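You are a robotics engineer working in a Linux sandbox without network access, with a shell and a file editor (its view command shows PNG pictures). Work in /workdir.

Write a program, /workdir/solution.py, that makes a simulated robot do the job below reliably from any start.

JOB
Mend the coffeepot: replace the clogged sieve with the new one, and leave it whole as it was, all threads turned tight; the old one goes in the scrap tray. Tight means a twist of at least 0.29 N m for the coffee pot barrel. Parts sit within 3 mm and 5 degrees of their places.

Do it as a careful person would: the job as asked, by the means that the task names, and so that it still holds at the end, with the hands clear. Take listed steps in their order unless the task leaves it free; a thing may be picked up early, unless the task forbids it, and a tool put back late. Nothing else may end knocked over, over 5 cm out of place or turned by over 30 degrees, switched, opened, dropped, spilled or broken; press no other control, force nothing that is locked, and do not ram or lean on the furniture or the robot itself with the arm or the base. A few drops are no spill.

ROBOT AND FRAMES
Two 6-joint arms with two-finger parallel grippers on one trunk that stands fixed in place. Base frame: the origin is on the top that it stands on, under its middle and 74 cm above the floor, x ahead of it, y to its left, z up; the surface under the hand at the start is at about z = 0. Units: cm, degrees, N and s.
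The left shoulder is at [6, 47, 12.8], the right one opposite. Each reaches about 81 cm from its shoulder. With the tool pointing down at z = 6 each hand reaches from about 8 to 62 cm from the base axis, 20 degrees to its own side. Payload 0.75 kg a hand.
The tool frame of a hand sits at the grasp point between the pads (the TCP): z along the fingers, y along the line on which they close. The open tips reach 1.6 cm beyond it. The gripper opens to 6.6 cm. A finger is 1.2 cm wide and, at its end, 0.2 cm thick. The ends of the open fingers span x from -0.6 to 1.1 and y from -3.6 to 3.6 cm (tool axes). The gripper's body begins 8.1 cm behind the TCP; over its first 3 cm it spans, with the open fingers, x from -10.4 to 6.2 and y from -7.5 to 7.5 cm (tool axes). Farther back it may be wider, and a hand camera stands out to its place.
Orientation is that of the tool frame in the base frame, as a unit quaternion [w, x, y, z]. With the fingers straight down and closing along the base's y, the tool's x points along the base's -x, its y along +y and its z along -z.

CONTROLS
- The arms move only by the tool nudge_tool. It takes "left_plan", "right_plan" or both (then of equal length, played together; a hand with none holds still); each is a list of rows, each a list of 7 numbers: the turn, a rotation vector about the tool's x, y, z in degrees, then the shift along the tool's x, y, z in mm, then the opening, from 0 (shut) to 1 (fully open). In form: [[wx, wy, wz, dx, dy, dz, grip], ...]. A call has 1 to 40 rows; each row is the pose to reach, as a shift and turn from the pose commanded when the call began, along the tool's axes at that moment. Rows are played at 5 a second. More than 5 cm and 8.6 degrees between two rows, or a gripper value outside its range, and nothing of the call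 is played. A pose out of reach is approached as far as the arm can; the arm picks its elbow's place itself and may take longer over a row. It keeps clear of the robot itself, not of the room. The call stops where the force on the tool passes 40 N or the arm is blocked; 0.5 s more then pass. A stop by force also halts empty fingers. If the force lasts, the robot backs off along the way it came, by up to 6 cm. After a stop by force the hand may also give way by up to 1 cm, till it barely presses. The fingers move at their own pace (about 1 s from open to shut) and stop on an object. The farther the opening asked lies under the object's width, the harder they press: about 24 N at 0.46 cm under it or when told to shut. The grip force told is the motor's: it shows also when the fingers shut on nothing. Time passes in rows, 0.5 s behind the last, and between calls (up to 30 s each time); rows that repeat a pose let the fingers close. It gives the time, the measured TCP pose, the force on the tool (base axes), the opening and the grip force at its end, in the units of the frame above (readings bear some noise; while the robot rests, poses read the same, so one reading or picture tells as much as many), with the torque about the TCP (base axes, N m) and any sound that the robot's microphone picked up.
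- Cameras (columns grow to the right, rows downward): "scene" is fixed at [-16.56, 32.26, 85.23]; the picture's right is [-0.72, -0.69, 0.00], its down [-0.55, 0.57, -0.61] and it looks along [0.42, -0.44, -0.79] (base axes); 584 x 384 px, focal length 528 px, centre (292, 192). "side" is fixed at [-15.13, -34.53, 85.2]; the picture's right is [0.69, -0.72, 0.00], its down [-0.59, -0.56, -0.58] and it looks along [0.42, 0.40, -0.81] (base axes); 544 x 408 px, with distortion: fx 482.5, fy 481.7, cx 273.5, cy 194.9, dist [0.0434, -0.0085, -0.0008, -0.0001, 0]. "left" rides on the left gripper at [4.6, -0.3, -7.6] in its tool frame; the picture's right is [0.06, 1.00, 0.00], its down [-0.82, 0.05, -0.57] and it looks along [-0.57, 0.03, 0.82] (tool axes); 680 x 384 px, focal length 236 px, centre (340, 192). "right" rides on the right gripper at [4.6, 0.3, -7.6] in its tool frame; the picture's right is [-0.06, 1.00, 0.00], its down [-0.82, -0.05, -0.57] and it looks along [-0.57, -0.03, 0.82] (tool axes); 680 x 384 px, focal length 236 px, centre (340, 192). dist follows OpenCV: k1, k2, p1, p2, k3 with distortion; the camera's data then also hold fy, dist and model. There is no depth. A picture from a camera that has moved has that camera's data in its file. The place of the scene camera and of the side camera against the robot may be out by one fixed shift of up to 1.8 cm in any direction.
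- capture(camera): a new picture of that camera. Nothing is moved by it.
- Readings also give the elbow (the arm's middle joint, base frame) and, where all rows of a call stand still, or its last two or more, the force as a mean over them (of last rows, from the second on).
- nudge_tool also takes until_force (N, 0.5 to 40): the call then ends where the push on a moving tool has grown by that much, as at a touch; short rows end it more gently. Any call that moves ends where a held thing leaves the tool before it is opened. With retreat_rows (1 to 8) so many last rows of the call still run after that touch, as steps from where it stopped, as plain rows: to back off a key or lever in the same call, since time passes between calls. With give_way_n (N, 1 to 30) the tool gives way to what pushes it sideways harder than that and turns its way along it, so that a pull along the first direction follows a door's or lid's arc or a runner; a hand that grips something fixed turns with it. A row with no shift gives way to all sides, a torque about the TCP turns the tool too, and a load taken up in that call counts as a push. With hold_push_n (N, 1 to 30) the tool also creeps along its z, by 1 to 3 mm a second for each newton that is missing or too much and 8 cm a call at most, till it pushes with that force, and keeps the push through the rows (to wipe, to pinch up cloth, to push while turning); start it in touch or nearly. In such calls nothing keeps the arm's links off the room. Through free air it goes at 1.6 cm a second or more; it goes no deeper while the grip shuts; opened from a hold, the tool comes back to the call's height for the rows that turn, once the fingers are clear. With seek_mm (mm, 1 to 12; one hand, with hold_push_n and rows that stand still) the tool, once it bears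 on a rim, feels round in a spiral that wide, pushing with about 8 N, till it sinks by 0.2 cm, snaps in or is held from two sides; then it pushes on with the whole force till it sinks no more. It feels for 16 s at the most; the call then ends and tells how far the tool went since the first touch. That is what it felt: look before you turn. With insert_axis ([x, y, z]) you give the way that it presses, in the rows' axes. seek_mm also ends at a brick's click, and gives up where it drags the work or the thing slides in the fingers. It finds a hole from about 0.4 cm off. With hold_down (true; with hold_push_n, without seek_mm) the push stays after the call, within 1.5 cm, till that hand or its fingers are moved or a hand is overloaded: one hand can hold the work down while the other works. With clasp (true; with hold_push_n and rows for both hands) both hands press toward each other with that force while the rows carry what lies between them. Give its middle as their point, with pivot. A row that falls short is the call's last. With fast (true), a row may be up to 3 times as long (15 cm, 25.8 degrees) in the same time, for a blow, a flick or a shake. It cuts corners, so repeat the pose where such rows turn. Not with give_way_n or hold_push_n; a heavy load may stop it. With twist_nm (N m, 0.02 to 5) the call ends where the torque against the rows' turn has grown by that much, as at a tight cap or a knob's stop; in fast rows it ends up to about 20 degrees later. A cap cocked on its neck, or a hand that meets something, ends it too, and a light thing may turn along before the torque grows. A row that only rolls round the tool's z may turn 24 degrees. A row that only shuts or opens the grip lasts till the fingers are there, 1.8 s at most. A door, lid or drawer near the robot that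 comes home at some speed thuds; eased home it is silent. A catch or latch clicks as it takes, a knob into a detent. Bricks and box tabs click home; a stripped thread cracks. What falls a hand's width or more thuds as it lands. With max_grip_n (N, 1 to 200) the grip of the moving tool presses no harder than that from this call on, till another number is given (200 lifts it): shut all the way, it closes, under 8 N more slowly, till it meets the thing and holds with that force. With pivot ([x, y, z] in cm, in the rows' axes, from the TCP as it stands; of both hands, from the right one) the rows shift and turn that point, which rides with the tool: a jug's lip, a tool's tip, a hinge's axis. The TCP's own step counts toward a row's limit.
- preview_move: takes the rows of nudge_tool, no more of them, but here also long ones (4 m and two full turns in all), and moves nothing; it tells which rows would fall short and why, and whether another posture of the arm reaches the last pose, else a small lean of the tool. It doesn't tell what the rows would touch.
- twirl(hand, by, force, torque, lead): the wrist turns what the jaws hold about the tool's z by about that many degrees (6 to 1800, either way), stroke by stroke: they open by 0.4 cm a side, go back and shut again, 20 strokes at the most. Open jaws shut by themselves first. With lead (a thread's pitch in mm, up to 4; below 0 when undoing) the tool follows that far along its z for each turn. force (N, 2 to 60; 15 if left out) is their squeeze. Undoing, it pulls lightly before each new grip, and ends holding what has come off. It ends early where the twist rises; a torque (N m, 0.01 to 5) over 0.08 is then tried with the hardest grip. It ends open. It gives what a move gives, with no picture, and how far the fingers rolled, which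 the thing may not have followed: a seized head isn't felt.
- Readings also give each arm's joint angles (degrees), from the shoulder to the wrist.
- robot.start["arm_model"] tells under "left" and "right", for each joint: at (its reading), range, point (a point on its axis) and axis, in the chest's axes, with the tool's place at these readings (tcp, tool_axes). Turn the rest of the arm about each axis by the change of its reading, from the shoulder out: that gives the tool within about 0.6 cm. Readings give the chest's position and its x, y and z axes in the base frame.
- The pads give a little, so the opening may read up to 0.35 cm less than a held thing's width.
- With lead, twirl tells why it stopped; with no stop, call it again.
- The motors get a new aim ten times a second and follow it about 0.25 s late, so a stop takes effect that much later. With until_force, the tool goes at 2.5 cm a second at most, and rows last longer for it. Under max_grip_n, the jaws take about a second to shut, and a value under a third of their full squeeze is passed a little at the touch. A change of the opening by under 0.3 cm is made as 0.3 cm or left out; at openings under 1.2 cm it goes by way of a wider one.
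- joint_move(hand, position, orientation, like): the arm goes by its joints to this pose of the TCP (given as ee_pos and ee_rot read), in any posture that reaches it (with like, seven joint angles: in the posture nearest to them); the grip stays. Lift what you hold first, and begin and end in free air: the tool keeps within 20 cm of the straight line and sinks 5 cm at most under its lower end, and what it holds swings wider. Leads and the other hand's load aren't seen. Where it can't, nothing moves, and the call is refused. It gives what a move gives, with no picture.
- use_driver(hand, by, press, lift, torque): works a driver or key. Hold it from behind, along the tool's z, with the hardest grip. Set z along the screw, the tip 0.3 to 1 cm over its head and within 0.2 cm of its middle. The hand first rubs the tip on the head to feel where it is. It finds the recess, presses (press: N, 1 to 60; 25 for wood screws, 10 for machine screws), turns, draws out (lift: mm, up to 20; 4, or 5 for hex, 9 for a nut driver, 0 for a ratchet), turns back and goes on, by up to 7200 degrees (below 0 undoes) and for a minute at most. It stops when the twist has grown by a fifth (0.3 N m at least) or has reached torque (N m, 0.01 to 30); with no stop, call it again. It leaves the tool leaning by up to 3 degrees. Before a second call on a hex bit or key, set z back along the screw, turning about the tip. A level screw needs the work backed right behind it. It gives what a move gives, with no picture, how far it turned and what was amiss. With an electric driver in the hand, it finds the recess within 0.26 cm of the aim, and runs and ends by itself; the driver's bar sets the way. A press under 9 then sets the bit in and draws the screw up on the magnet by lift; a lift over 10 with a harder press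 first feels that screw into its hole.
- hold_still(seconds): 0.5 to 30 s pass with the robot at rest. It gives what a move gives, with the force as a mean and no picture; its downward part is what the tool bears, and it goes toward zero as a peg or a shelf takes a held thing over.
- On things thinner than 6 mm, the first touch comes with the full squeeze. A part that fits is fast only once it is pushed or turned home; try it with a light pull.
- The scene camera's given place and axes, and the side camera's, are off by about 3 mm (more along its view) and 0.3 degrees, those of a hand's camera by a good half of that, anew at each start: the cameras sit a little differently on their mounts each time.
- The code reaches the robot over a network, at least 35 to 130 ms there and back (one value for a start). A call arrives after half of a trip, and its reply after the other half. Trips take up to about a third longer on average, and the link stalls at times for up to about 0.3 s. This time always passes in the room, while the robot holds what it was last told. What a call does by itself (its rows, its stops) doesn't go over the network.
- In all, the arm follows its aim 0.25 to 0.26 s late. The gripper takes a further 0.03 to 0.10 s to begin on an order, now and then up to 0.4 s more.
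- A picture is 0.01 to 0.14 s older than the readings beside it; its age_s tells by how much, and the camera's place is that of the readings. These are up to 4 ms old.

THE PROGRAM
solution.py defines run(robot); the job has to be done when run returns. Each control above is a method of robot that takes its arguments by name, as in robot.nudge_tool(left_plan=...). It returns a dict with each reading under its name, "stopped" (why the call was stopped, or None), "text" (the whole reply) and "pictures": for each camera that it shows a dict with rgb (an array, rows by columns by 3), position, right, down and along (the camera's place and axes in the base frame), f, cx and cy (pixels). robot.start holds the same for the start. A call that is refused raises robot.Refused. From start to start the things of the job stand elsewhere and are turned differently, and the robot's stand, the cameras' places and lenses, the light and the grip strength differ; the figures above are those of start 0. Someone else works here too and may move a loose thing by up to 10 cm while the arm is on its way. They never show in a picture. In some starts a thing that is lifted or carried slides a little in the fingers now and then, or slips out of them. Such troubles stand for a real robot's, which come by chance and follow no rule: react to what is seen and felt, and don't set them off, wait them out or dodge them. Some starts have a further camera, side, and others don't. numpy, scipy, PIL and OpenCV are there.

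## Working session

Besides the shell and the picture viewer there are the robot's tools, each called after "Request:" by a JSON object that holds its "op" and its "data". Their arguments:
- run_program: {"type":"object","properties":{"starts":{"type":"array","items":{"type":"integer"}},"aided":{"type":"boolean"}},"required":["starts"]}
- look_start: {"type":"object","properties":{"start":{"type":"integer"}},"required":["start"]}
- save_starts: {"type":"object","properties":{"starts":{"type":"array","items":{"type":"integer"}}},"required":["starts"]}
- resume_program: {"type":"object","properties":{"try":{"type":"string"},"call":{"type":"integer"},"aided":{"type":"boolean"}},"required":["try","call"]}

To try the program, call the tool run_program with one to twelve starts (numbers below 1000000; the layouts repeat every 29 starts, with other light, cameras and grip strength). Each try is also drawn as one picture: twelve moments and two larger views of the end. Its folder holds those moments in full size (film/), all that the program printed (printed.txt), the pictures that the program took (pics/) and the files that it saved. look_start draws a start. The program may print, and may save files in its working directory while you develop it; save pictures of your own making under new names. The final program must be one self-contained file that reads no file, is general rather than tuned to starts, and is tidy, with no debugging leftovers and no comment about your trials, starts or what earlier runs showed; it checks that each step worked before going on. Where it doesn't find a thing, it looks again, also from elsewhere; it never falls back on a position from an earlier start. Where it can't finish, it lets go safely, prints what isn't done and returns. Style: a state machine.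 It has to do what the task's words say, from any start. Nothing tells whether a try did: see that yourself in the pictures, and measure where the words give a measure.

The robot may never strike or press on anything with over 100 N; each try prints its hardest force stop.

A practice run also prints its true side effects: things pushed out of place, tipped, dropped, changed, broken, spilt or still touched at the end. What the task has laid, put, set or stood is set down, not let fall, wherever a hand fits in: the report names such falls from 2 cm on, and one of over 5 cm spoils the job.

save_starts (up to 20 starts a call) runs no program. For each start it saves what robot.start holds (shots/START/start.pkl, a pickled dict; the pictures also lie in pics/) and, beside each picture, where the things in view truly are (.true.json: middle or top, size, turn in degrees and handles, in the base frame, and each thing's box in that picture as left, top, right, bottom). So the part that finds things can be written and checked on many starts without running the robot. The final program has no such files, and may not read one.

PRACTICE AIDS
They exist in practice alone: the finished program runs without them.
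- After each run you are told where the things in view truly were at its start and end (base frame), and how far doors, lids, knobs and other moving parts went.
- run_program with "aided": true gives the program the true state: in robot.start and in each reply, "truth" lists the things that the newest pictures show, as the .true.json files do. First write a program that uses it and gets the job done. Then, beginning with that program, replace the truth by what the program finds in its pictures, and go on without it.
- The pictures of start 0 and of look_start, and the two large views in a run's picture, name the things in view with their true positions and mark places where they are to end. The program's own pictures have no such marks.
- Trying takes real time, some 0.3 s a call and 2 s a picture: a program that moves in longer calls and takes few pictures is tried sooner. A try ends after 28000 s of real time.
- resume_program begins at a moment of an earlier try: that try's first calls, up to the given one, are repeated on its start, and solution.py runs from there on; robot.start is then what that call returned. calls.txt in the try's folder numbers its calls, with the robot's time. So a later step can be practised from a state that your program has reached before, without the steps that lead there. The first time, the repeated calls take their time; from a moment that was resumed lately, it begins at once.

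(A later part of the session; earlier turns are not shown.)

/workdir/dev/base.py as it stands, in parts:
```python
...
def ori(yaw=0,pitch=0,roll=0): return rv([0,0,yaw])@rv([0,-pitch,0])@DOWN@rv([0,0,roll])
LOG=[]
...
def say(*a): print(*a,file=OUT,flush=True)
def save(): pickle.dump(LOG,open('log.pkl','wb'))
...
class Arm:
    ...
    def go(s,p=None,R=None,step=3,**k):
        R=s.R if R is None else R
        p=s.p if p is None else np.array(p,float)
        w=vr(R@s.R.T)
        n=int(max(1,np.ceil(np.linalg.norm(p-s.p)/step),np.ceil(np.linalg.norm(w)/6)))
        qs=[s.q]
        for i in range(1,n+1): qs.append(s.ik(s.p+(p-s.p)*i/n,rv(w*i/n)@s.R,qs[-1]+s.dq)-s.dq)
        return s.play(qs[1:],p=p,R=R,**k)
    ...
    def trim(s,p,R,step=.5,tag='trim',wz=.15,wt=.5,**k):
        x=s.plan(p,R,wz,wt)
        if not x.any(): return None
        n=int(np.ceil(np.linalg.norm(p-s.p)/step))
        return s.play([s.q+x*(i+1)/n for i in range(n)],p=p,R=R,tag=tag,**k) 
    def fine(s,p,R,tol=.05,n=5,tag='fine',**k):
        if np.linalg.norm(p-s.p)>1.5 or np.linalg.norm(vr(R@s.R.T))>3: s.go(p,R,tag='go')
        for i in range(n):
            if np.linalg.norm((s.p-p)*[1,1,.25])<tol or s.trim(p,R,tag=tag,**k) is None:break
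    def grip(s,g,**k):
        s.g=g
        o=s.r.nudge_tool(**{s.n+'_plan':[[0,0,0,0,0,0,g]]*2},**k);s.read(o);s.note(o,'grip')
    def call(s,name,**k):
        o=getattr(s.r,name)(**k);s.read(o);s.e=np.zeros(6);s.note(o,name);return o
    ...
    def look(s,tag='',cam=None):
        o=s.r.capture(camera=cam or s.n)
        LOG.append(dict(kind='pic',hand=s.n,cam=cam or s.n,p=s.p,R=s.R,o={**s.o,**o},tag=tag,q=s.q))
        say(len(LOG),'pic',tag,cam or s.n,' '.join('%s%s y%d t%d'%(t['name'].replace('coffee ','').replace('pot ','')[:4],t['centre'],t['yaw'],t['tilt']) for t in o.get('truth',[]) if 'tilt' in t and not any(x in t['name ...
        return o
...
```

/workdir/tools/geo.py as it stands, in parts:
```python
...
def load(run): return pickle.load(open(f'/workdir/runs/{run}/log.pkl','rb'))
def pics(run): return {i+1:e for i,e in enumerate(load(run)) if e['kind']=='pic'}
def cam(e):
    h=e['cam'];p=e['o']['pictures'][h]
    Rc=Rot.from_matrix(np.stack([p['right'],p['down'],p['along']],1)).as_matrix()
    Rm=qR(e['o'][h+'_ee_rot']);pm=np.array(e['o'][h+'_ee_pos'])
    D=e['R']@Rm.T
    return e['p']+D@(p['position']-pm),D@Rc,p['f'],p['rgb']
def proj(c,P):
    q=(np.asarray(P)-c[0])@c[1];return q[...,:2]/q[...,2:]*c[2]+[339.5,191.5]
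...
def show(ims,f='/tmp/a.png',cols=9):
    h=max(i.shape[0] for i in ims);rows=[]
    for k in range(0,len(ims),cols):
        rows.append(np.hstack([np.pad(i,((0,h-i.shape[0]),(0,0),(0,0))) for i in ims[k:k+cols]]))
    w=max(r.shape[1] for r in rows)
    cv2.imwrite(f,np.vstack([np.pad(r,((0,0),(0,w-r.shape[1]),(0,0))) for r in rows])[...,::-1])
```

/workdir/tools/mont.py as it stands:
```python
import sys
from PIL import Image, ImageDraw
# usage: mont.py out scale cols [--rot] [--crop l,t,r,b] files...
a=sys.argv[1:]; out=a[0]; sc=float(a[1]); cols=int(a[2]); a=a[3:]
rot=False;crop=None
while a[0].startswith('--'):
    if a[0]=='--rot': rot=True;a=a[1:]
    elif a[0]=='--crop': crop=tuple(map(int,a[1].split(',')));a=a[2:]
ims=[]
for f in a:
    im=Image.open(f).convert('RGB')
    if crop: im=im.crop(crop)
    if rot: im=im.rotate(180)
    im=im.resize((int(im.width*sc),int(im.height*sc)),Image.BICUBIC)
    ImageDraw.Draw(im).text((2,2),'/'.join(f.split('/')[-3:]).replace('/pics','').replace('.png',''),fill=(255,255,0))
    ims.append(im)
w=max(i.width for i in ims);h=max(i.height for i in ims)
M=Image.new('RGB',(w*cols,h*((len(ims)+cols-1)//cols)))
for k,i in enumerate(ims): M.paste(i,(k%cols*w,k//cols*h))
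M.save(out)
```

View /tmp/a.png

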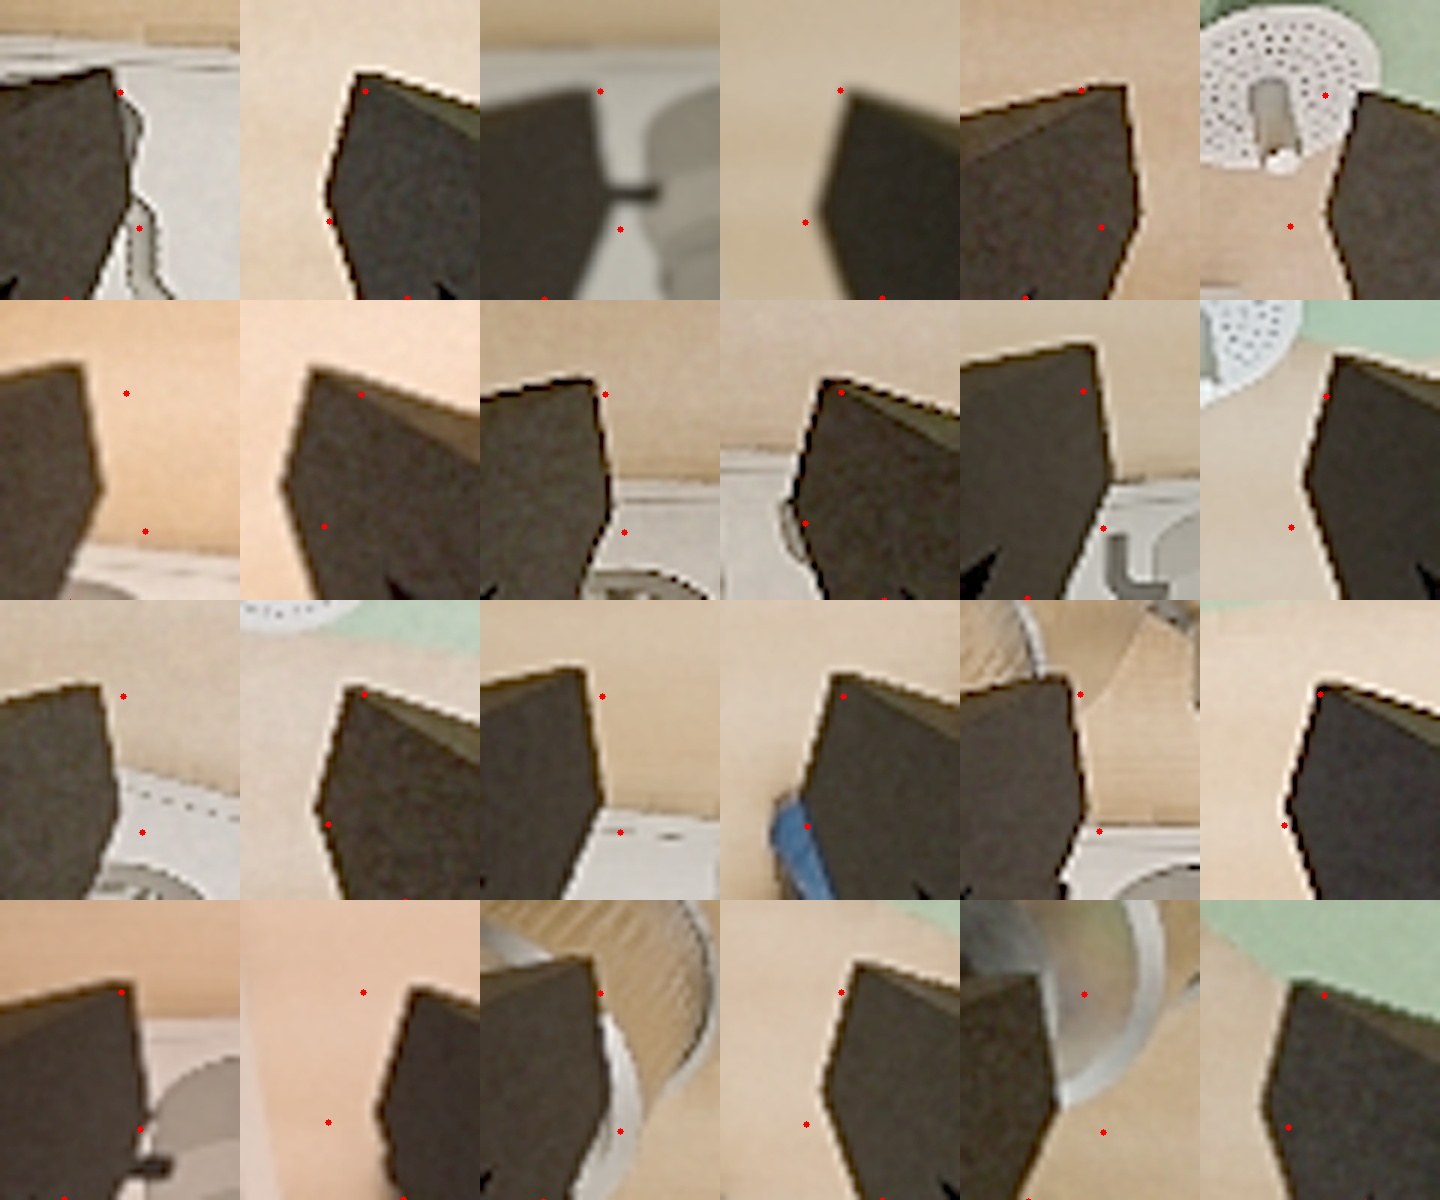

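```bash
cd /workdir; cat > /tmp/a.py <<'EOF'
from geo import *
for r in ['005_start0','006_start0','007_start0','012_start0']:
    for i,e in pics(r).items():
        if e['cam'] in('left','right'):
            T={t['name']:t for t in e['o']['truth']}
            print(r,i,e['tag'],e['cam'],e['p'],{k.split()[-1][:3]+k[:1]:v['centre'] for k,v in T.items() if any(x in k for x in('barrel','lid','tamper'))})
print([ (t['name'],t.get('size')) for t in e['o']['truth']])
EOF
./py /tmp/a.py | cut -c1-220
```

```text
005_start0 7 lid left [28.22  4.54 23.84] {'lidc': [28.3, 4.5, 16.5], 'barc': [28.3, 4.5, 11.7]}
005_start0 12 lid left [28.26  4.57 18.81] {'lidc': [28.3, 4.5, 16.5], 'barc': [28.3, 4.5, 11.7]}
005_start0 13 side right [ 26.08 -14.12  13.84] {'lidc': [28.3, 4.5, 16.5], 'barc': [28.3, 4.5, 11.7]}
005_start0 15 held left [28.15  4.51 19.32] {'lidc': [28.5, 4.1, 16.5], 'barc': [28.4, 4.3, 11.7]}
005_start0 17 side right [ 26.08 -14.12  13.84] {'tamc': [28.4, 4.3, 12.6], 'lidc': [28.7, 4.2, 17.6], 'barc': [28.4, 4.4, 11.7]}
005_start0 19 held left [28.33  4.54 24.42] {'tamc': [28.4, 4.3, 12.6], 'lidc': [28.7, 4.2, 21.6], 'barc': [28.4, 4.4, 11.7]}
005_start0 20 side right [ 26.08 -14.12  13.84] {'tamc': [28.4, 4.3, 12.6], 'lidc': [28.7, 4.2, 21.6], 'barc': [28.4, 4.4, 11.7]}
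005_start0 26 held left [17.03 16.07  5.89] {'tamc': [28.4, 4.3, 12.6], 'lidc': [17.4, 15.8, 3.4], 'barc': [28.4, 4.4, 11.7]}
005_start0 34 lid on table left [17.29 16.06 11.23] {'tamc': [28.4, 4.3, 12.6], 'lidc': [17.7, 17.0, 2.3], 'barc': [28.4, 4.4, 11.7]}
005_start0 40 press left [28.36  4.46 23.75] {'tamc': [28.4, 4.3, 12.6], 'lidc': [17.7, 17.0, 2.3], 'barc': [28.4, 4.4, 11.7]}
005_start0 41 side right [ 26.08 -14.12  13.84] {'tamc': [28.4, 4.3, 12.6], 'lidc': [17.7, 17.0, 2.3], 'barc': [28.4, 4.4, 11.7]}
005_start0 46 press left [28.43  4.46 20.02] {'tamc': [28.4, 4.3, 12.6], 'lidc': [17.7, 17.0, 2.3], 'barc': [28.4, 4.4, 11.7]}
006_start0 6 tamper left [28.55  4.42 16.76] {'tamc': [28.4, 4.3, 12.6], 'lidc': [17.7, 17.0, 2.3], 'barc': [28.4, 4.4, 11.7]}
006_start0 7 side right [ 25.92 -14.3   13.42] {'tamc': [28.4, 4.3, 12.6], 'lidc': [17.7, 17.0, 2.3], 'barc': [28.4, 4.4, 11.7]}
006_start0 9 held left [28.53  4.52 16.71] {'tamc': [28.4, 4.2, 12.6], 'lidc': [17.7, 17.0, 2.3], 'barc': [28.4, 4.3, 11.7]}
006_start0 11 held left [28.67  4.49 24.41] {'tamc': [28.6, 4.1, 20.3], 'lidc': [17.7, 17.0, 2.3], 'barc': [28.4, 4.4, 11.7]}
006_start0 12 side right [ 25.92 -14.3   13.42] {'tamc': [28.6, 4.1, 20.3], 'lidc': [17.7, 17.0, 2.3], 'barc': [28.4, 4.4, 11.7]}
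006_start0 16 held left [15.77 26.2  10.17] {'tamc': [16.0, 26.0, 6.5], 'lidc': [17.7, 17.0, 2.3], 'barc': [28.4, 4.4, 11.7]}
006_start0 21 tamper on table left [15.88 26.27 15.19] {'tamc': [16.0, 25.9, 4.8], 'lidc': [17.7, 17.0, 2.3], 'barc': [28.4, 4.4, 11.7]}
006_start0 25 barrel left [28.77  4.15 21.44] {'tamc': [16.0, 25.9, 4.8], 'lidc': [17.7, 17.0, 2.3], 'barc': [28.4, 4.4, 11.7]}
006_start0 28 barrel left [28.73  4.4  17.42] {'tamc': [16.0, 25.9, 4.8], 'lidc': [17.7, 17.0, 2.3], 'barc': [28.4, 4.4, 11.7]}
006_start0 33 gripper left [24.04  4.26 23.13] {'tamc': [16.0, 25.9, 4.8], 'lidc': [17.7, 17.0, 2.3], 'barc': [28.4, 4.4, 11.7]}
006_start0 35 gripper left [24.04  4.26 23.13] {'tamc': [16.0, 25.9, 4.8], 'lidc': [17.7, 17.0, 2.3], 'barc': [28.4, 4.4, 11.7]}
006_start0 37 gripper left [24.04  4.26 23.13] {'tamc': [16.0, 25.9, 4.8], 'lidc': [17.7, 17.0, 2.3], 'barc': [28.4, 4.4, 11.7]}
006_start0 39 gripper left [24.04  4.26 23.13] {'tamc': [16.0, 25.9, 4.8], 'lidc': [17.7, 17.0, 2.3], 'barc': [28.4, 4.4, 11.7]}
007_start0 5 handle right [33.72 -4.56  8.74] {'tamc': [16.0, 25.9, 4.8], 'lidc': [17.7, 17.0, 2.3], 'barc': [28.4, 4.4, 11.7]}
007_start0 10 handle right [32.08 -1.66  6.75] {'tamc': [16.0, 25.9, 4.8], 'lidc': [17.7, 17.0, 2.3], 'barc': [28.4, 4.4, 11.7]}
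007_start0 12 hold left [23.26  4.88 23.58] {'tamc': [16.0, 25.9, 4.8], 'lidc': [17.7, 17.0, 2.3], 'barc': [28.4, 4.4, 11.7]}
007_start0 14 held left [23.26  4.88 23.58] {'tamc': [16.0, 25.9, 4.8], 'lidc': [17.7, 17.0, 2.3], 'barc': [28.7, 4.5, 11.7]}
007_start0 15 held right [32.   -1.8   6.61] {'tamc': [16.0, 25.9, 4.8], 'lidc': [17.7, 17.0, 2.3], 'barc': [28.7, 4.5, 11.7]}
007_start0 19 barrel left [28.49  4.35 17.11] {'tamc': [16.0, 25.9, 4.8], 'lidc': [17.7, 17.0, 2.3], 'barc': [28.6, 4.5, 11.7]}
012_start0 6 above left [28.5   4.65 17.49] {'tamc': [16.0, 25.9, 4.8], 'lidc': [17.7, 17.0, 2.3], 'barc': [28.6, 4.5, 11.7]}
012_start0 11 around left [28.67  4.5  17.21] {'tamc': [16.0, 25.9, 4.8], 'lidc': [17.7, 17.0, 2.3], 'barc': [28.6, 4.5, 11.7]}
012_start0 13 grip left [28.69  4.54 17.22] {'tamc': [16.0, 25.9, 4.8], 'lidc': [17.7, 17.0, 2.3], 'barc': [28.6, 4.4, 11.7]}
012_start0 16 tw1 left [28.69  4.55 17.19] {'tamc': [16.0, 25.9, 4.8], 'lidc': [17.7, 17.0, 2.3], 'barc': [28.6, 4.4, 11.7]}
012_start0 19 tw2 left [28.68  4.57 17.18] {'tamc': [16.0, 25.9, 4.8], 'lidc': [17.7, 17.0, 2.3], 'barc': [28.6, 4.4, 11.7]}
[('coffee pot jug', [17.0, 8.6, 9.5]), ('new sieve', [5.9, 5.9, 3.1]), ('coffee tamper', [5.2, 5.2, 7.9]), ('coffee pot lid', [6.2, 6.2, 4.6]), ('coffee pot barrel', [6.0, 6.0, 6.2]), ('clogged sieve', [5.9, 5.9, 3.1]), 
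```

```bash
cd /workdir; cat > tools/circ.py <<'EOF'
from geo import *
from scipy.optimize import least_squares
def basis(n):
    a=np.cross([0,1,0],n);a/=np.linalg.norm(a);return a,np.cross(n,a)
def ring(c,n,r,t):
    a,b=basis(n);return c+r*(np.cos(t)[:,None]*a+np.sin(t)[:,None]*b)
def samp(g,uv): return cv2.remap(g,uv[...,0].astype(np.float32),uv[...,1].astype(np.float32),cv2.INTER_CUBIC,borderMode=cv2.BORDER_REPLICATE)
def fitc(cm,c,r,pol,arc=(0,360),ks=(8,4,2,2),free=True,n=None):
    g=cv2.GaussianBlur(cm[3].astype(np.float32).mean(2),(0,0),.6)
    x=np.r_[c,0,0] if n is None else np.r_[c,n[:2]/n[2]];x0=x.copy();t=np.radians(np.linspace(*arc,120))
    def pts(x):
        n=np.r_[x[3:],1];n/=np.linalg.norm(n);return proj(cm,ring(x[:3],n,r,t))
    for k in ks:
        u=pts(x);d=np.gradient(u,axis=0);nr=np.c_[d[:,1],-d[:,0]];nr/=np.linalg.norm(nr,axis=1)[:,None]
        nr*=np.sign(((u-proj(cm,x[:3]))*nr).sum())
        s=np.arange(-k-.5,k+.51,.25);pr=samp(g,u[:,None]+nr[:,None]*s[:,None]);dv=(pr[:,4:]-pr[:,:-4]);dv=dv*pol if pol else np.abs(dv)
        j=dv.argmax(1);st=dv.max(1);e=u+nr*s[2:-2][j][:,None];w=(st>8)*1.
        x=least_squares(lambda x:np.r_[((pts(x)-e)*nr).sum(1)*w,(x[3:]-x0[3:])*(1 if free else 1e4)],x,loss='cauchy',f_scale=k/6).x
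    res=((pts(x)-e)*nr).sum(1)
    return x,np.median(np.abs(res[w>0])),(np.abs(res)<.7).mean(),pts(x)
EOF
cat > /tmp/a.py <<'EOF'
from circ import *
A=[];B=[]
for r,i in [('005_start0',40),('005_start0',46),('006_start0',25),('006_start0',28),('006_start0',33),('007_start0',12),('006_start0',6)]:
    e=pics(r)[i];cm=cam(e)
    x,m,f,u=fitc(cm,[28.4,4.4,14.8],2.75,1)
    print(r,i,e['p'],x[:3],x[3:]*57.3,m.round(2),f.round(2),'tool',e['R'].T@(x[:3]-e['p']))
    v=(x[:3]-cm[0])/2.75
    A.append(np.c_[np.eye(3),-v]);B.append(cm[0])
s=np.linalg.lstsq(np.vstack(A),np.hstack(B),rcond=None)[0];print(s,(np.vstack(A)@s-np.hstack(B)).reshape(-1,3))
e=pics('012_start0')[11];cm=cam(e)
x,m,f,u=fitc(cm,[28.6,4.5,14.8],s[3],1);print(x,e['R'].T@(x[:3]-e['p']))
ims=[]
for k in (11,13):
    im=pics('012_start0')[k]['o']['pictures']['left']['rgb'];ims.append(((cv2.resize(im[20:230,250:450],None,fx=4,fy=4,interpolation=cv2.INTER_CUBIC)/255)**.5*255).astype(np.uint8))
show(ims)
EOF
./py /tmp/a.py | cut -c1-220
```

```text
005_start0 40 [28.36  4.46 23.75] [28.59  4.6  15.84] [0.55 0.38] 0.02 0.96 tool [-0.27  0.11  7.91]
005_start0 46 [28.43  4.46 20.02] [28.45  4.67 15.15] [18.36 -8.5 ] 0.49 0.42 tool [-0.04  0.22  4.87]
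006_start0 25 [28.77  4.15 21.44] [28.37  4.63 15.44] [-43.53  -5.21] 0.22 0.87 tool [0.36 0.41 6.01]
006_start0 28 [28.73  4.4  17.42] [28.24  4.45 15.73] [ -7.44 -11.36] 0.52 0.5 tool [0.49 0.05 1.69]
006_start0 33 [24.04  4.26 23.13] [28.8   4.03 13.99] [-32.14  86.46] 1.17 0.26 tool [6.71 4.84 6.15]
007_start0 12 [23.26  4.88 23.58] [28.49  4.53 15.46] [ 1.91 -1.65] 0.22 0.93 tool [-5.3  -0.5   8.07]
006_start0 6 [28.55  4.42 16.76] [28.24  4.59 15.51] [-2.05 22.57] 0.86 0.31 tool [0.31 0.18 1.25]
[28.37  4.51 15.51  2.7 ] [[-0.14 -0.08 -0.59]
 [-0.01 -0.15  0.15]
 [ 0.06 -0.1  -0.16]
 [ 0.2   0.07 -0.38]
 [-0.35  0.34  1.34]
 [ 0.04 -0.01 -0.21]
 [ 0.2  -0.07 -0.15]]
[28.7   4.58 15.76 -0.02 -0.16] [0.   0.14 1.44]
```

View /tmp/a.png

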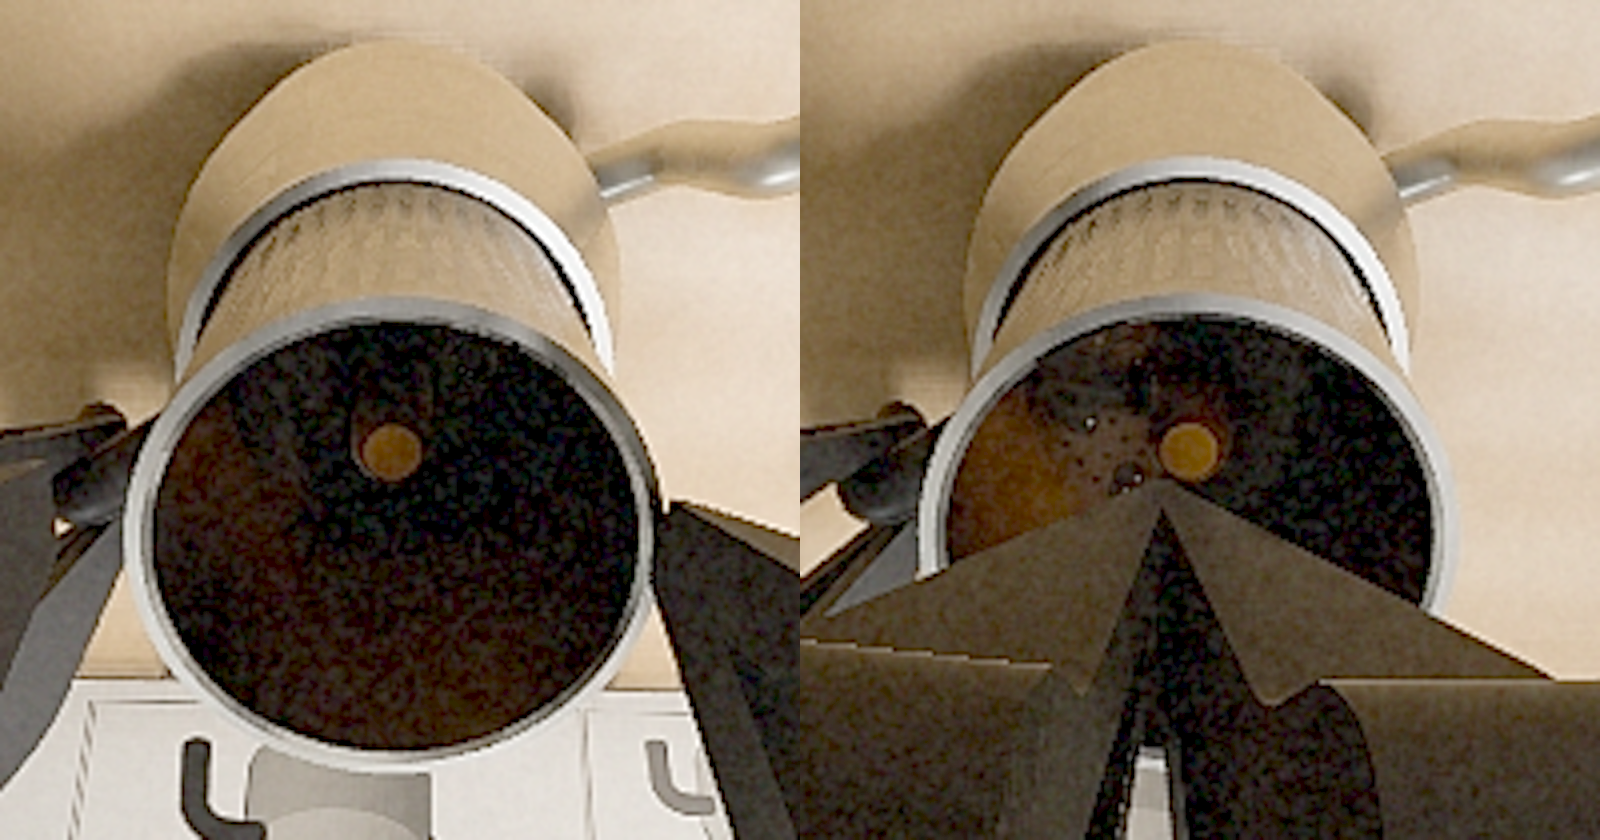

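```bash
cd /workdir; cat > dev/e5.py <<'EOF'
def run(robot):
    LOG.append(dict(kind='start',o=robot.start))
    L=Arm(robot,'left',[-1.3,-1.25,.1,2.1,-.15,2.2]);R=Arm(robot,'right',[.2,1,-2.3,-2.1,4.3,-.3])
    try:
        c=np.array([28.62,4.7,0]);Z=np.array([0,0,1.]);D=ori(-62)
        L.go(c+Z*20,D);L.look('above');L.fine(c+Z*17.9,D,n=3);L.look('above')
        L.trim(c+Z*16.8,D,tag='down');L.look('around')
        if L.p[2]>17.15: return
        L.go(c+Z*15.1,D,step=.6);L.look('around')
        L.grip(0);L.look('grip');L.look('grip','side')
        o=L.call('twirl',hand='left',by=-360,force=30,lead=-2);say(o['text']);L.look('tw1');L.look('tw1','side')
        o=L.call('twirl',hand='left',by=-720,force=30,lead=-2);say(o['text']);L.look('tw2');L.look('tw2','side')
    finally: save()
EOF
cat dev/base.py dev/e5.py > solution.py
```

```text
(no output)
```

Request:
{"op": "resume_program", "data": {"try": "007_start0", "call": 100, "aided": true}}

```text
start 0: the program ran to its end; ended at 176 s after 20 calls; force stops 0; side effects: pasado barrel is still touched; pasado jug is still touched; picture: runs/013_start0/film.png
truly, at the start (base frame, cm): coffee pot jug middle [28.5, 4.3, 4.8], turned -59.0 degrees; new sieve middle [32.5, 19.5, 2.1], turned 23.0 degrees; coffee pot lid middle [28.3, 4.5, 16.5], turned -59.0 degrees; coffee pot barrel middle [28.3, 4.5, 11.7], turned -59.0 degrees; pasado scrap top [18.8, -17.8, 0.4], turned -98.0 degrees; coffee pot leaflet middle [50.7, 1.4, 13.3], turned -88.0 degrees; coffee pot board middle [25.3, 28.9, 0.4], turned -107.0 degrees; scrap tray middle [18.8, -17.8, 0.9], turned -98.0 degrees; blue school t-shirt middle [45.0, 47.4, 3.2], its own corners (two of the hem, then the upper outer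 ends) [[37.1, 46.9, 0.1], [44.3, 47.8, 0.1], [50.0, 37.6, 0.1], [39.5, 55.1, 0.1]], the middle of its top edge [53.4, 45.2, 0.5], 20% lying open
truly, at the end (base frame, cm): coffee pot jug middle [27.9, 3.8, 5.0], turned -56.0 degrees; new sieve middle [32.5, 19.5, 2.1], turned 23.0 degrees; coffee tamper middle [16.0, 25.9, 4.8], turned -59.0 degrees; coffee pot lid middle [17.7, 17.0, 2.3], turned -50.0 degrees; coffee pot barrel middle [27.8, 4.4, 12.1], turned 171.0 degrees; clogged sieve middle [27.8, 4.3, 10.1], turned -56.0 degrees; pasado scrap top [18.8, -17.8, 0.4], turned -98.0 degrees; coffee pot leaflet middle [50.7, 1.4, 13.3], turned -88.0 degrees; scrap tray middle [18.8, -17.8, 0.9], turned -98.0 degrees; coffee pot board middle [25.3, 28.9, 0.4], turned -107.0 degrees; kitchen timer middle [75.0, 1.0, 17.7], turned 0.0 degrees
truly, parts that move: dial turns from 0 (shut) to 355 (open) degrees: 0 at the start, 0 to 0 on the way, 0 at the end
```

```bash
cd /workdir; cat runs/013_start0/out.txt | grep -v '^left_\|^right_\|^chest' | sed 's/ new .*barr/ barr/' | cut -c1-320; ./py tools/mont.py /tmp/a.png 1 2 runs/013_start0/pics/*left.png runs/013_start0/pics/*side.png
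```

```text
2  l 106.0 p [28.42  4.85 20.46] z [ 0.1 -0.2] err [-0.2   0.15  0.46] F [-0.7, -1.7, -4.6] T [-0.04, -0.1, 0.03] w 6.55 0.1  
3 pic above left jug[28.8,4.2,4.8] y-60 t0 barr[28.6,4.5,11.7] y-60 t0 clog[28.6,4.5,9.9] y-60 t0 kitc[75.0,1.0,17.7] y0 t0
4 go l 106.9 p [28.96  4.68 18.06] z [ 0.1 -0.1] err [ 0.34 -0.02  0.16] F [0.6, -3.2, 4.1] T [0.21, 0.1, 0.02] w 6.55 0.0  
5 fine l 107.9 p [28.67  4.65 17.65] z [-0.1  0.3] err [ 0.05 -0.05 -0.25] F [0.3, -1.5, 4.3] T [0.2, 0.08, -0.01] w 6.55 0.1  
6 fine l 108.7 p [28.59  4.59 17.91] z [-0.2  0.3] err [-0.03 -0.11  0.01] F [-4.8, 12.9, -5.6] T [-0.18, -0.19, -0.01] w 6.55 0.1  
7 fine l 109.6 p [28.59  4.57 17.95] z [-0.2  0.3] err [-0.03 -0.13  0.05] F [-4.2, 7.3, -2.9] T [-0.16, -0.2, 0.0] w 6.55 0.1  
8 pic above left jug[28.8,4.2,4.8] y-60 t0 barr[28.6,4.4,11.7] y-60 t0 clog[28.6,4.4,9.9] y-60 t0 kitc[75.0,1.0,17.7] y0 t0
9 down l 110.8 p [28.61  4.69 17.07] z [0.  0.1] err [-0.01 -0.01  0.27] F [3.8, -10.7, 15.3] T [0.37, -0.16, 0.01] w 6.51 0.0  
10 pic around left jug[28.8,4.2,4.8] y-60 t0 barr[28.7,4.4,11.7] y-60 t0 clog[28.6,4.4,9.9] y-60 t0 kitc[75.0,1.0,17.7] y0 t0
11  l 112.3 p [28.61  4.73 17.05] z [ 1.1 -1.5] err [-0.01  0.03  1.95] F [2.1, -7.4, 27.6] T [0.62, -0.39, 0.02] w 6.51 0.0  
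12 pic around left jug[28.8,4.2,4.8] y-61 t0 barr[28.7,4.4,11.7] y-60 t0 clog[28.7,4.4,9.9] y-61 t0 kitc[75.0,1.0,17.7] y0 t0
13 grip l 118.2 p [27.61  4.36 15.06] z [-0.8 -0.2]  F [-2.7, -6.4, 8.9] T [0.25, 0.21, -0.31] w 0.63 24.2  
14 pic grip left jug[29.9,4.2,4.8] y-65 t1 barr[29.7,4.5,11.7] y-65 t1 clog[29.7,4.5,9.9] y-65 t1 kitc[75.0,1.0,17.7] y0 t0
15 pic grip side jug[29.9,4.2,4.8] y-65 t1 barr[29.7,4.5,11.7] y-65 t1 clog[29.7,4.5,9.9] y-65 t1 kitc[75.0,1.0,17.7] y0 t0
16 twirl l 148.8 p [30.5   5.93 16.45] z [-0.4  1.4]  F [-3.3, 5.9, 0.5] T [-0.09, 0.0, -0.14] w 0.22 23.6 the grip shut on nothing ['fingers rolled: -125.0', 'strokes: 3', 'stopped: the grip shut on nothing']
time_s: 148.8
fingers rolled: -125.0
strokes: 3
stopped: the grip shut on nothing
17 pic tw1 left jug[27.7,3.9,5.1] y-55 t3 barr[27.5,4.4,12.2] y137 t3 clog[27.5,4.3,10.2] y-55 t3
18 pic tw1 side jug[27.7,3.9,5.1] y-55 t3 barr[27.5,4.4,12.2] y137 t3 clog[27.5,4.3,10.2] y-55 t3
19 twirl l 175.6 p [30.57  6.39 15.78] z [-1.3  1.8]  F [1.8, -2.9, 3.7] T [0.37, 0.23, -0.18] w 0.22 24.0 the arm has no room for the strokes ['fingers rolled: -3.0', 'strokes: 3', 'stopped: the arm has no room for the strokes']
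time_s: 175.6
fingers rolled: -3.0
strokes: 3
stopped: the arm has no room for the strokes
20 pic tw2 left jug[27.9,3.8,5.0] y-56 t3 barr[27.8,4.4,12.1] y171 t3 clog[27.8,4.3,10.1] y-56 t3 kitc[75.0,1.0,17.7] y0 t0
21 pic tw2 side jug[27.9,3.8,5.0] y-56 t3 barr[27.8,4.4,12.1] y171 t3 clog[27.8,4.3,10.1] y-56 t3 kitc[75.0,1.0,17.7] y0 t0
```

View /tmp/a.png

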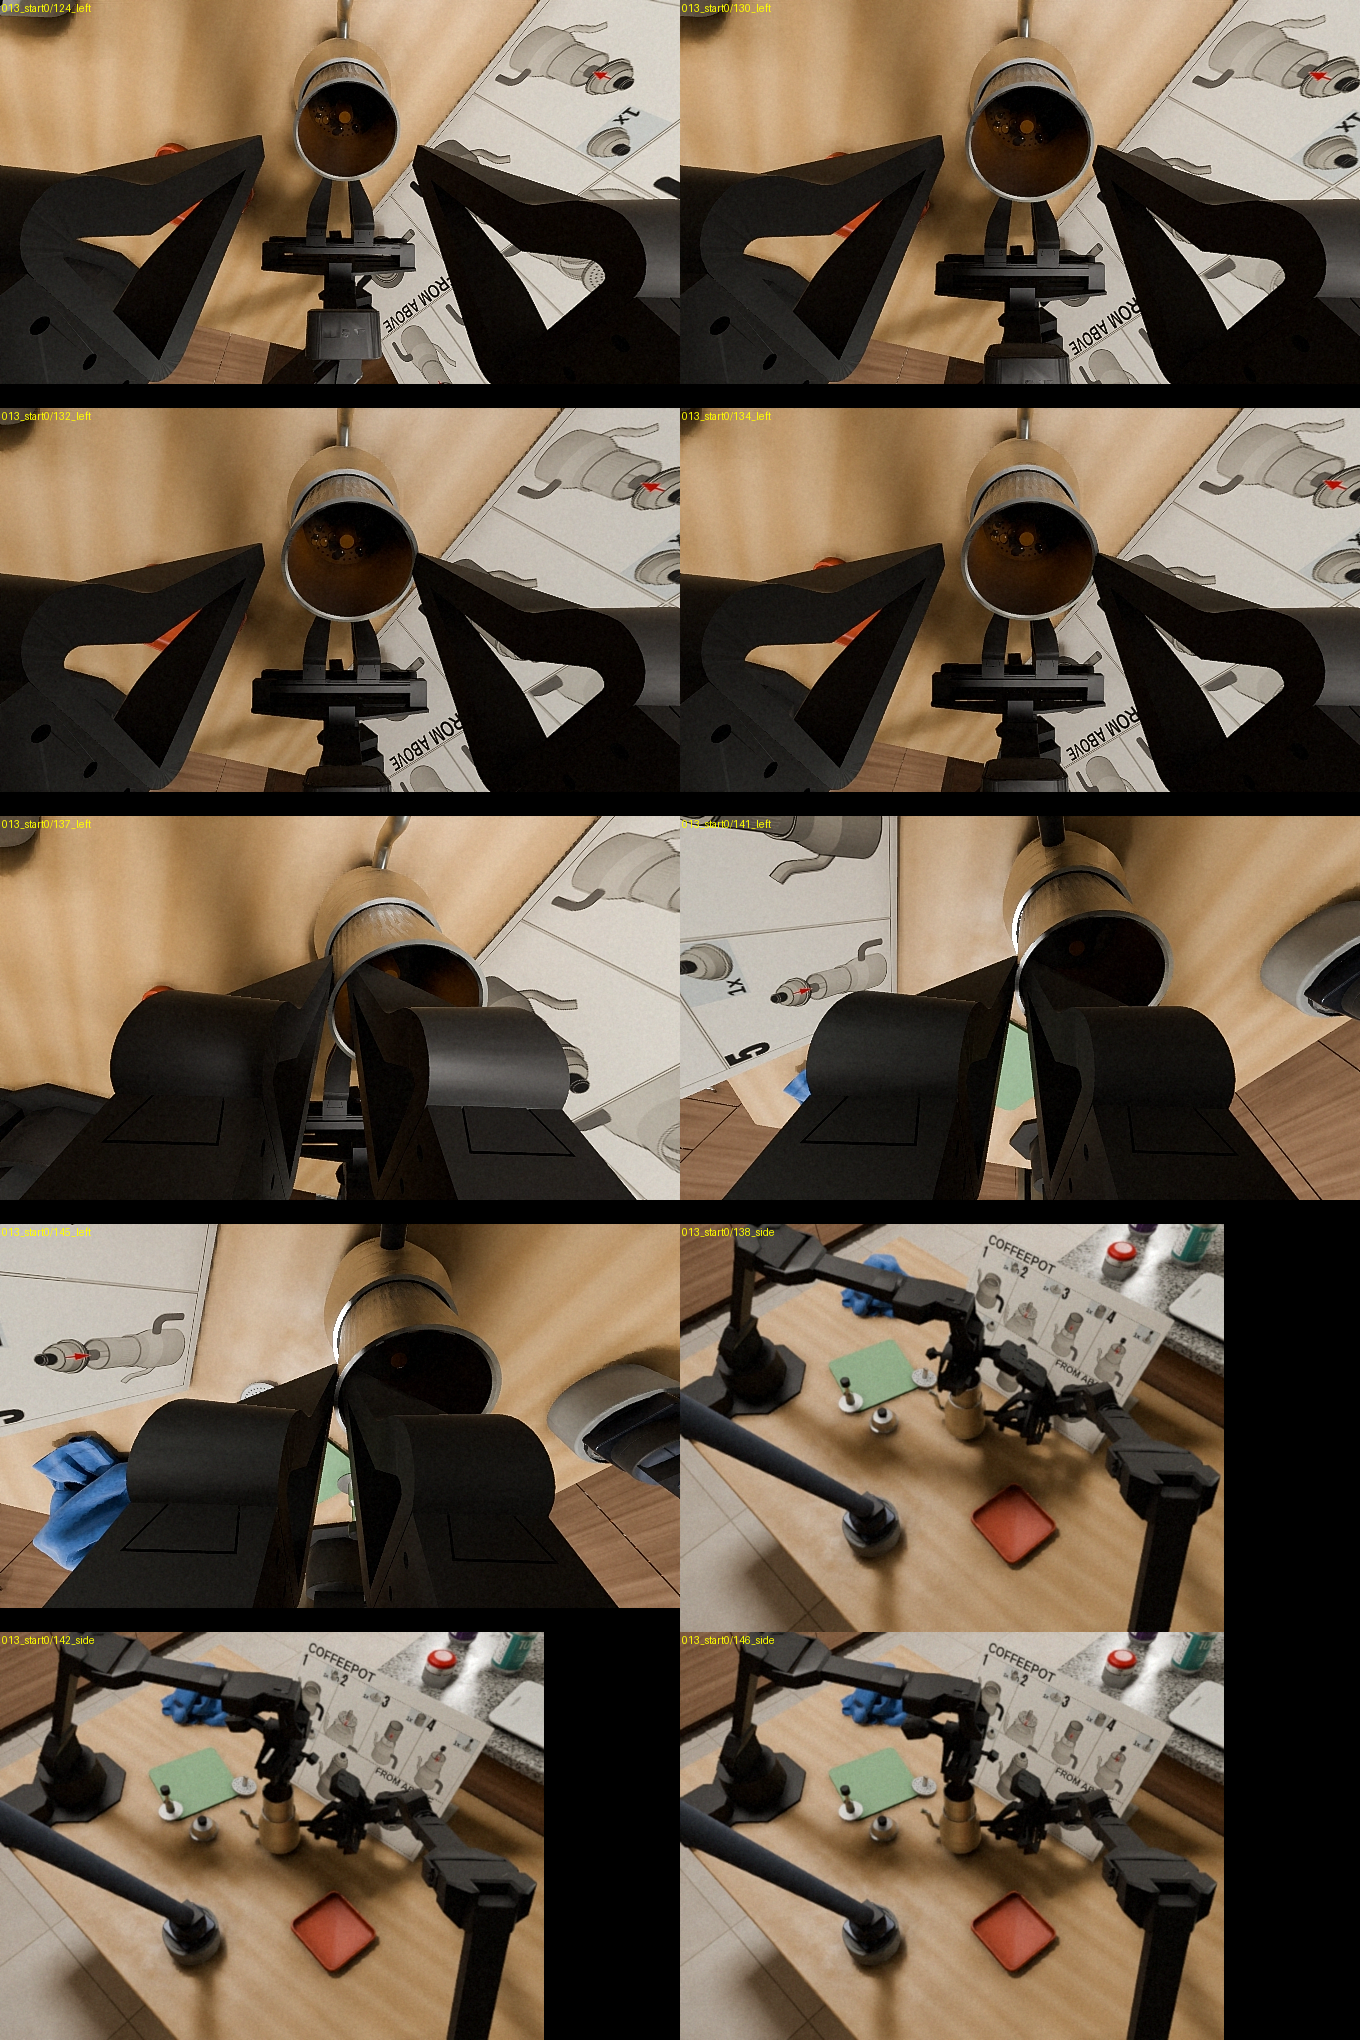

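```bash
cd /workdir; cat > /tmp/a.py <<'EOF'
import json,glob,numpy as np
for s in range(29):
    T={}
    for f in glob.glob(f'shots/{s}/pics/*.true.json'):
        j=json.load(open(f));j=j['things'] if isinstance(j,dict) and 'things' in j else j
        for t in j:T[t['name']]=t
    c=np.array(T['coffee pot barrel']['centre'][:2]);n=T.get('new sieve');b=T['coffee pot board'];tr=T['scrap tray'];lf=T['coffee pot leaflet']
    az=np.degrees(np.arctan2(*(np.array([6,-47])-c)[::-1]))
    print(s,'pot',c,'dL %.0f dR %.0f'%(np.hypot(*(c-[6,47])),np.hypot(*(c-[6,-47]))),'hy %.0f (toR %.0f)'%(T['coffee pot jug']['yaw'],az),'sieve',n['centre'],n.get('tilt'),'board',b['centre'][:2],b['yaw'],'tray',tr['centre'][:2],'leaf',lf['centre'][:2],lf['yaw'])
EOF
./py /tmp/a.py; cat > /tmp/a.py <<'EOF'
from geo import *
ims=[]
def crop(r,i,c,h,s=4):
    e=pics(r)[i];cm=cam(e);u=np.round(proj(cm,c)).astype(int);im=np.pad(cm[3],((200,200),(200,200),(0,0)))[u[1]+200-h:u[1]+200+h,u[0]+200-h:u[0]+200+h]
    ims.append(((cv2.resize(im,(520,520),interpolation=cv2.INTER_CUBIC)/255)**.7*255).astype(np.uint8))
crop('005_start0',7,[28.4,4.4,14],75);crop('005_start0',19,[28.4,4.4,20],90);crop('005_start0',34,[17.7,17,2],75)
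crop('005_start0',40,[28.4,4.4,13],65);crop('006_start0',11,[28.4,4.4,18],80);crop('006_start0',21,[16,25.9,5],65)
crop('005_start0',13,[28.4,4.4,13],110);crop('005_start0',20,[28.4,4.4,18],110);crop('006_start0',12,[28.4,4.4,18],110)
show(ims,cols=3)
EOF
./py /tmp/a.py
```

```text
0 pot [28.3  4.5] dL 48 dR 56 hy -59 (toR -113) sieve [32.5, 19.5, 2.1] 12 board [25.3, 28.9] -107.0 tray [18.8, -17.8] leaf [50.7, 1.4] -88.0
1 pot [19.6  1.7] dL 47 dR 51 hy -129 (toR -106) sieve [18.4, 19.2, 2.4] 0 board [20.8, 25.5] -91.0 tray [22.3, -19.3] leaf [48.2, 5.1] -87.0
2 pot [23.6  1.3] dL 49 dR 51 hy -100 (toR -110) sieve [39.0, 22.8, 2.3] 17 board [30.1, 23.2] -96.0 tray [25.1, -22.8] leaf [55.6, 3.0] -89.0
3 pot [28.3  0. ] dL 52 dR 52 hy -85 (toR -115) sieve [22.2, 24.5, 2.4] 0 board [28.0, 22.6] -59.0 tray [25.7, -23.2] leaf [55.3, 0.3] -93.0
4 pot [18.8  1.3] dL 47 dR 50 hy -93 (toR -105) sieve [30.6, 21.8, 2.2] 15 board [22.0, 29.7] -82.0 tray [18.9, -19.0] leaf [49.4, 10.7] -92.0
5 pot [25.1 -0.1] dL 51 dR 51 hy -153 (toR -112) sieve [37.4, 22.2, 2.3] 17 board [28.5, 22.7] -97.0 tray [28.0, -21.9] leaf [54.7, -9.3] -79.0
6 pot [30.7 -4.4] dL 57 dR 49 hy -72 (toR -120) sieve [35.2, 20.0, 2.4] 0 board [29.8, 23.5] -94.0 tray [27.2, -23.1] leaf [55.4, 7.5] -104.0
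7 pot [32.2  2. ] dL 52 dR 56 hy -124 (toR -118) sieve [20.1, 27.4, 2.4] 0 board [25.4, 24.2] -108.0 tray [30.1, -21.9] leaf [55.1, -1.7] -97.0
8 pot [35.1 -4.5] dL 59 dR 52 hy -110 (toR -124) sieve [25.5, 20.2, 2.4] 0 board [29.2, 23.2] -79.0 tray [22.8, -25.0] leaf [54.3, -2.9] -89.0
9 pot [28.5  5.4] dL 47 dR 57 hy -114 (toR -113) sieve [19.4, 27.9, 2.4] 0 board [25.3, 31.3] -68.0 tray [19.5, -16.1] leaf [49.2, 11.2] -85.0
10 pot [33.1  1.5] dL 53 dR 56 hy -131 (toR -119) sieve [20.3, 26.7, 2.4] 0 board [25.6, 26.4] -111.0 tray [25.1, -22.1] leaf [55.8, 4.2] -85.0
11 pot [30.8 -0.4] dL 53 dR 53 hy -118 (toR -118) sieve [27.9, 23.4, 2.4] 0 board [26.6, 22.1] -121.0 tray [24.8, -20.9] leaf [54.4, -3.8] -98.0
12 pot [18.4  6.1] dL 43 dR 55 hy -140 (toR -103) sieve [26.4, 23.6, 2.4] 0 board [24.7, 25.7] -93.0 tray [17.2, -19.5] leaf [47.4, 7.1] -93.0
13 pot [35.5  1.8] dL 54 dR 57 hy -88 (toR -121) sieve [26.8, 22.7, 2.4] 0 board [28.4, 24.9] -72.0 tray [23.6, -22.1] leaf [54.1, -0.1] -96.0
14 pot [22.2 -3.9] dL 53 dR 46 hy -123 (toR -111) sieve [32.3, 18.9, 2.4] 0 board [27.0, 21.8] -79.0 tray [23.4, -23.5] leaf [50.5, -2.9] -89.0
15 pot [25.2 -1.6] dL 52 dR 49 hy -24 (toR -113) sieve [21.2, 15.8, 2.4] 0 board [26.5, 21.5] -83.0 tray [22.7, -21.4] leaf [49.3, -9.9] -92.0
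16 pot [19.2  3.3] dL 46 dR 52 hy -67 (toR -105) sieve [22.6, 22.9, 2.4] 0 board [22.5, 31.3] -85.0 tray [20.1, -19.9] leaf [49.5, 11.2] -104.0
17 pot [31.7 -4.2] dL 57 dR 50 hy -57 (toR -121) sieve [19.7, 17.1, 2.3] 16 board [29.2, 24.6] -99.0 tray [23.7, -23.5] leaf [52.1, 6.5] -90.0
18 pot [35.2  0.2] dL 55 dR 56 hy -112 (toR -122) sieve [20.4, 17.5, 2.2] 13 board [29.7, 25.3] -88.0 tray [24.8, -20.9] leaf [55.0, -3.1] -91.0
19 pot [23.6 -0.9] dL 51 dR 49 hy -68 (toR -111) sieve [37.6, 24.0, 2.4] 0 board [29.4, 22.7] -92.0 tray [22.9, -21.8] leaf [52.5, -7.1] -94.0
20 pot [29.7 -1.6] dL 54 dR 51 hy -116 (toR -118) sieve [37.5, 22.9, 2.4] 0 board [29.7, 22.2] -89.0 tray [29.5, -23.9] leaf [50.9, -11.5] -91.0
21 pot [33.5 -5.1] dL 59 dR 50 hy -130 (toR -123) sieve [23.4, 25.0, 2.4] 0 board [24.2, 25.2] -71.0 tray [25.8, -24.3] leaf [54.1, -5.0] -90.0
22 pot [26.7  1. ] dL 50 dR 52 hy -121 (toR -113) sieve [33.5, 20.3, 2.4] 0 board [29.7, 23.9] -90.0 tray [27.5, -20.7] leaf [52.9, 3.3] -93.0
23 pot [31.8 -0.7] dL 54 dR 53 hy -145 (toR -119) sieve [21.4, 18.9, 2.4] 0 board [26.8, 25.8] -83.0 tray [25.9, -22.7] leaf [52.7, 6.3] -91.0
24 pot [15.4  7.7] dL 40 dR 56 hy -99 (toR -100) sieve [25.6, 22.1, 2.4] 0 board [24.4, 27.8] -92.0 tray [23.3, -18.3] leaf [48.1, -1.4] -95.0
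25 pot [17.9 -4.2] dL 53 dR 44 hy -85 (toR -106) sieve [22.8, 17.6, 2.2] 13 board [27.7, 26.5] -97.0 tray [23.9, -24.8] leaf [53.5, 0.6] -79.0
26 pot [14.6  4.1] dL 44 dR 52 hy -92 (toR -100) sieve [20.4, 18.0, 2.4] 0 board [23.5, 26.6] -72.0 tray [25.0, -16.6] leaf [48.9, -5.8] -98.0
27 pot [20.5  1.8] dL 47 dR 51 hy -67 (toR -107) sieve [34.4, 21.4, 2.4] 0 board [28.3, 22.0] -85.0 tray [23.9, -24.4] leaf [55.3, -2.1] -97.0
28 pot [36.3  1.6] dL 55 dR 57 hy -106 (toR -122) sieve [22.1, 22.9, 2.4] 0 board [27.2, 28.7] -92.0 tray [30.4, -19.8] leaf [54.2, -3.6] -90.0
```

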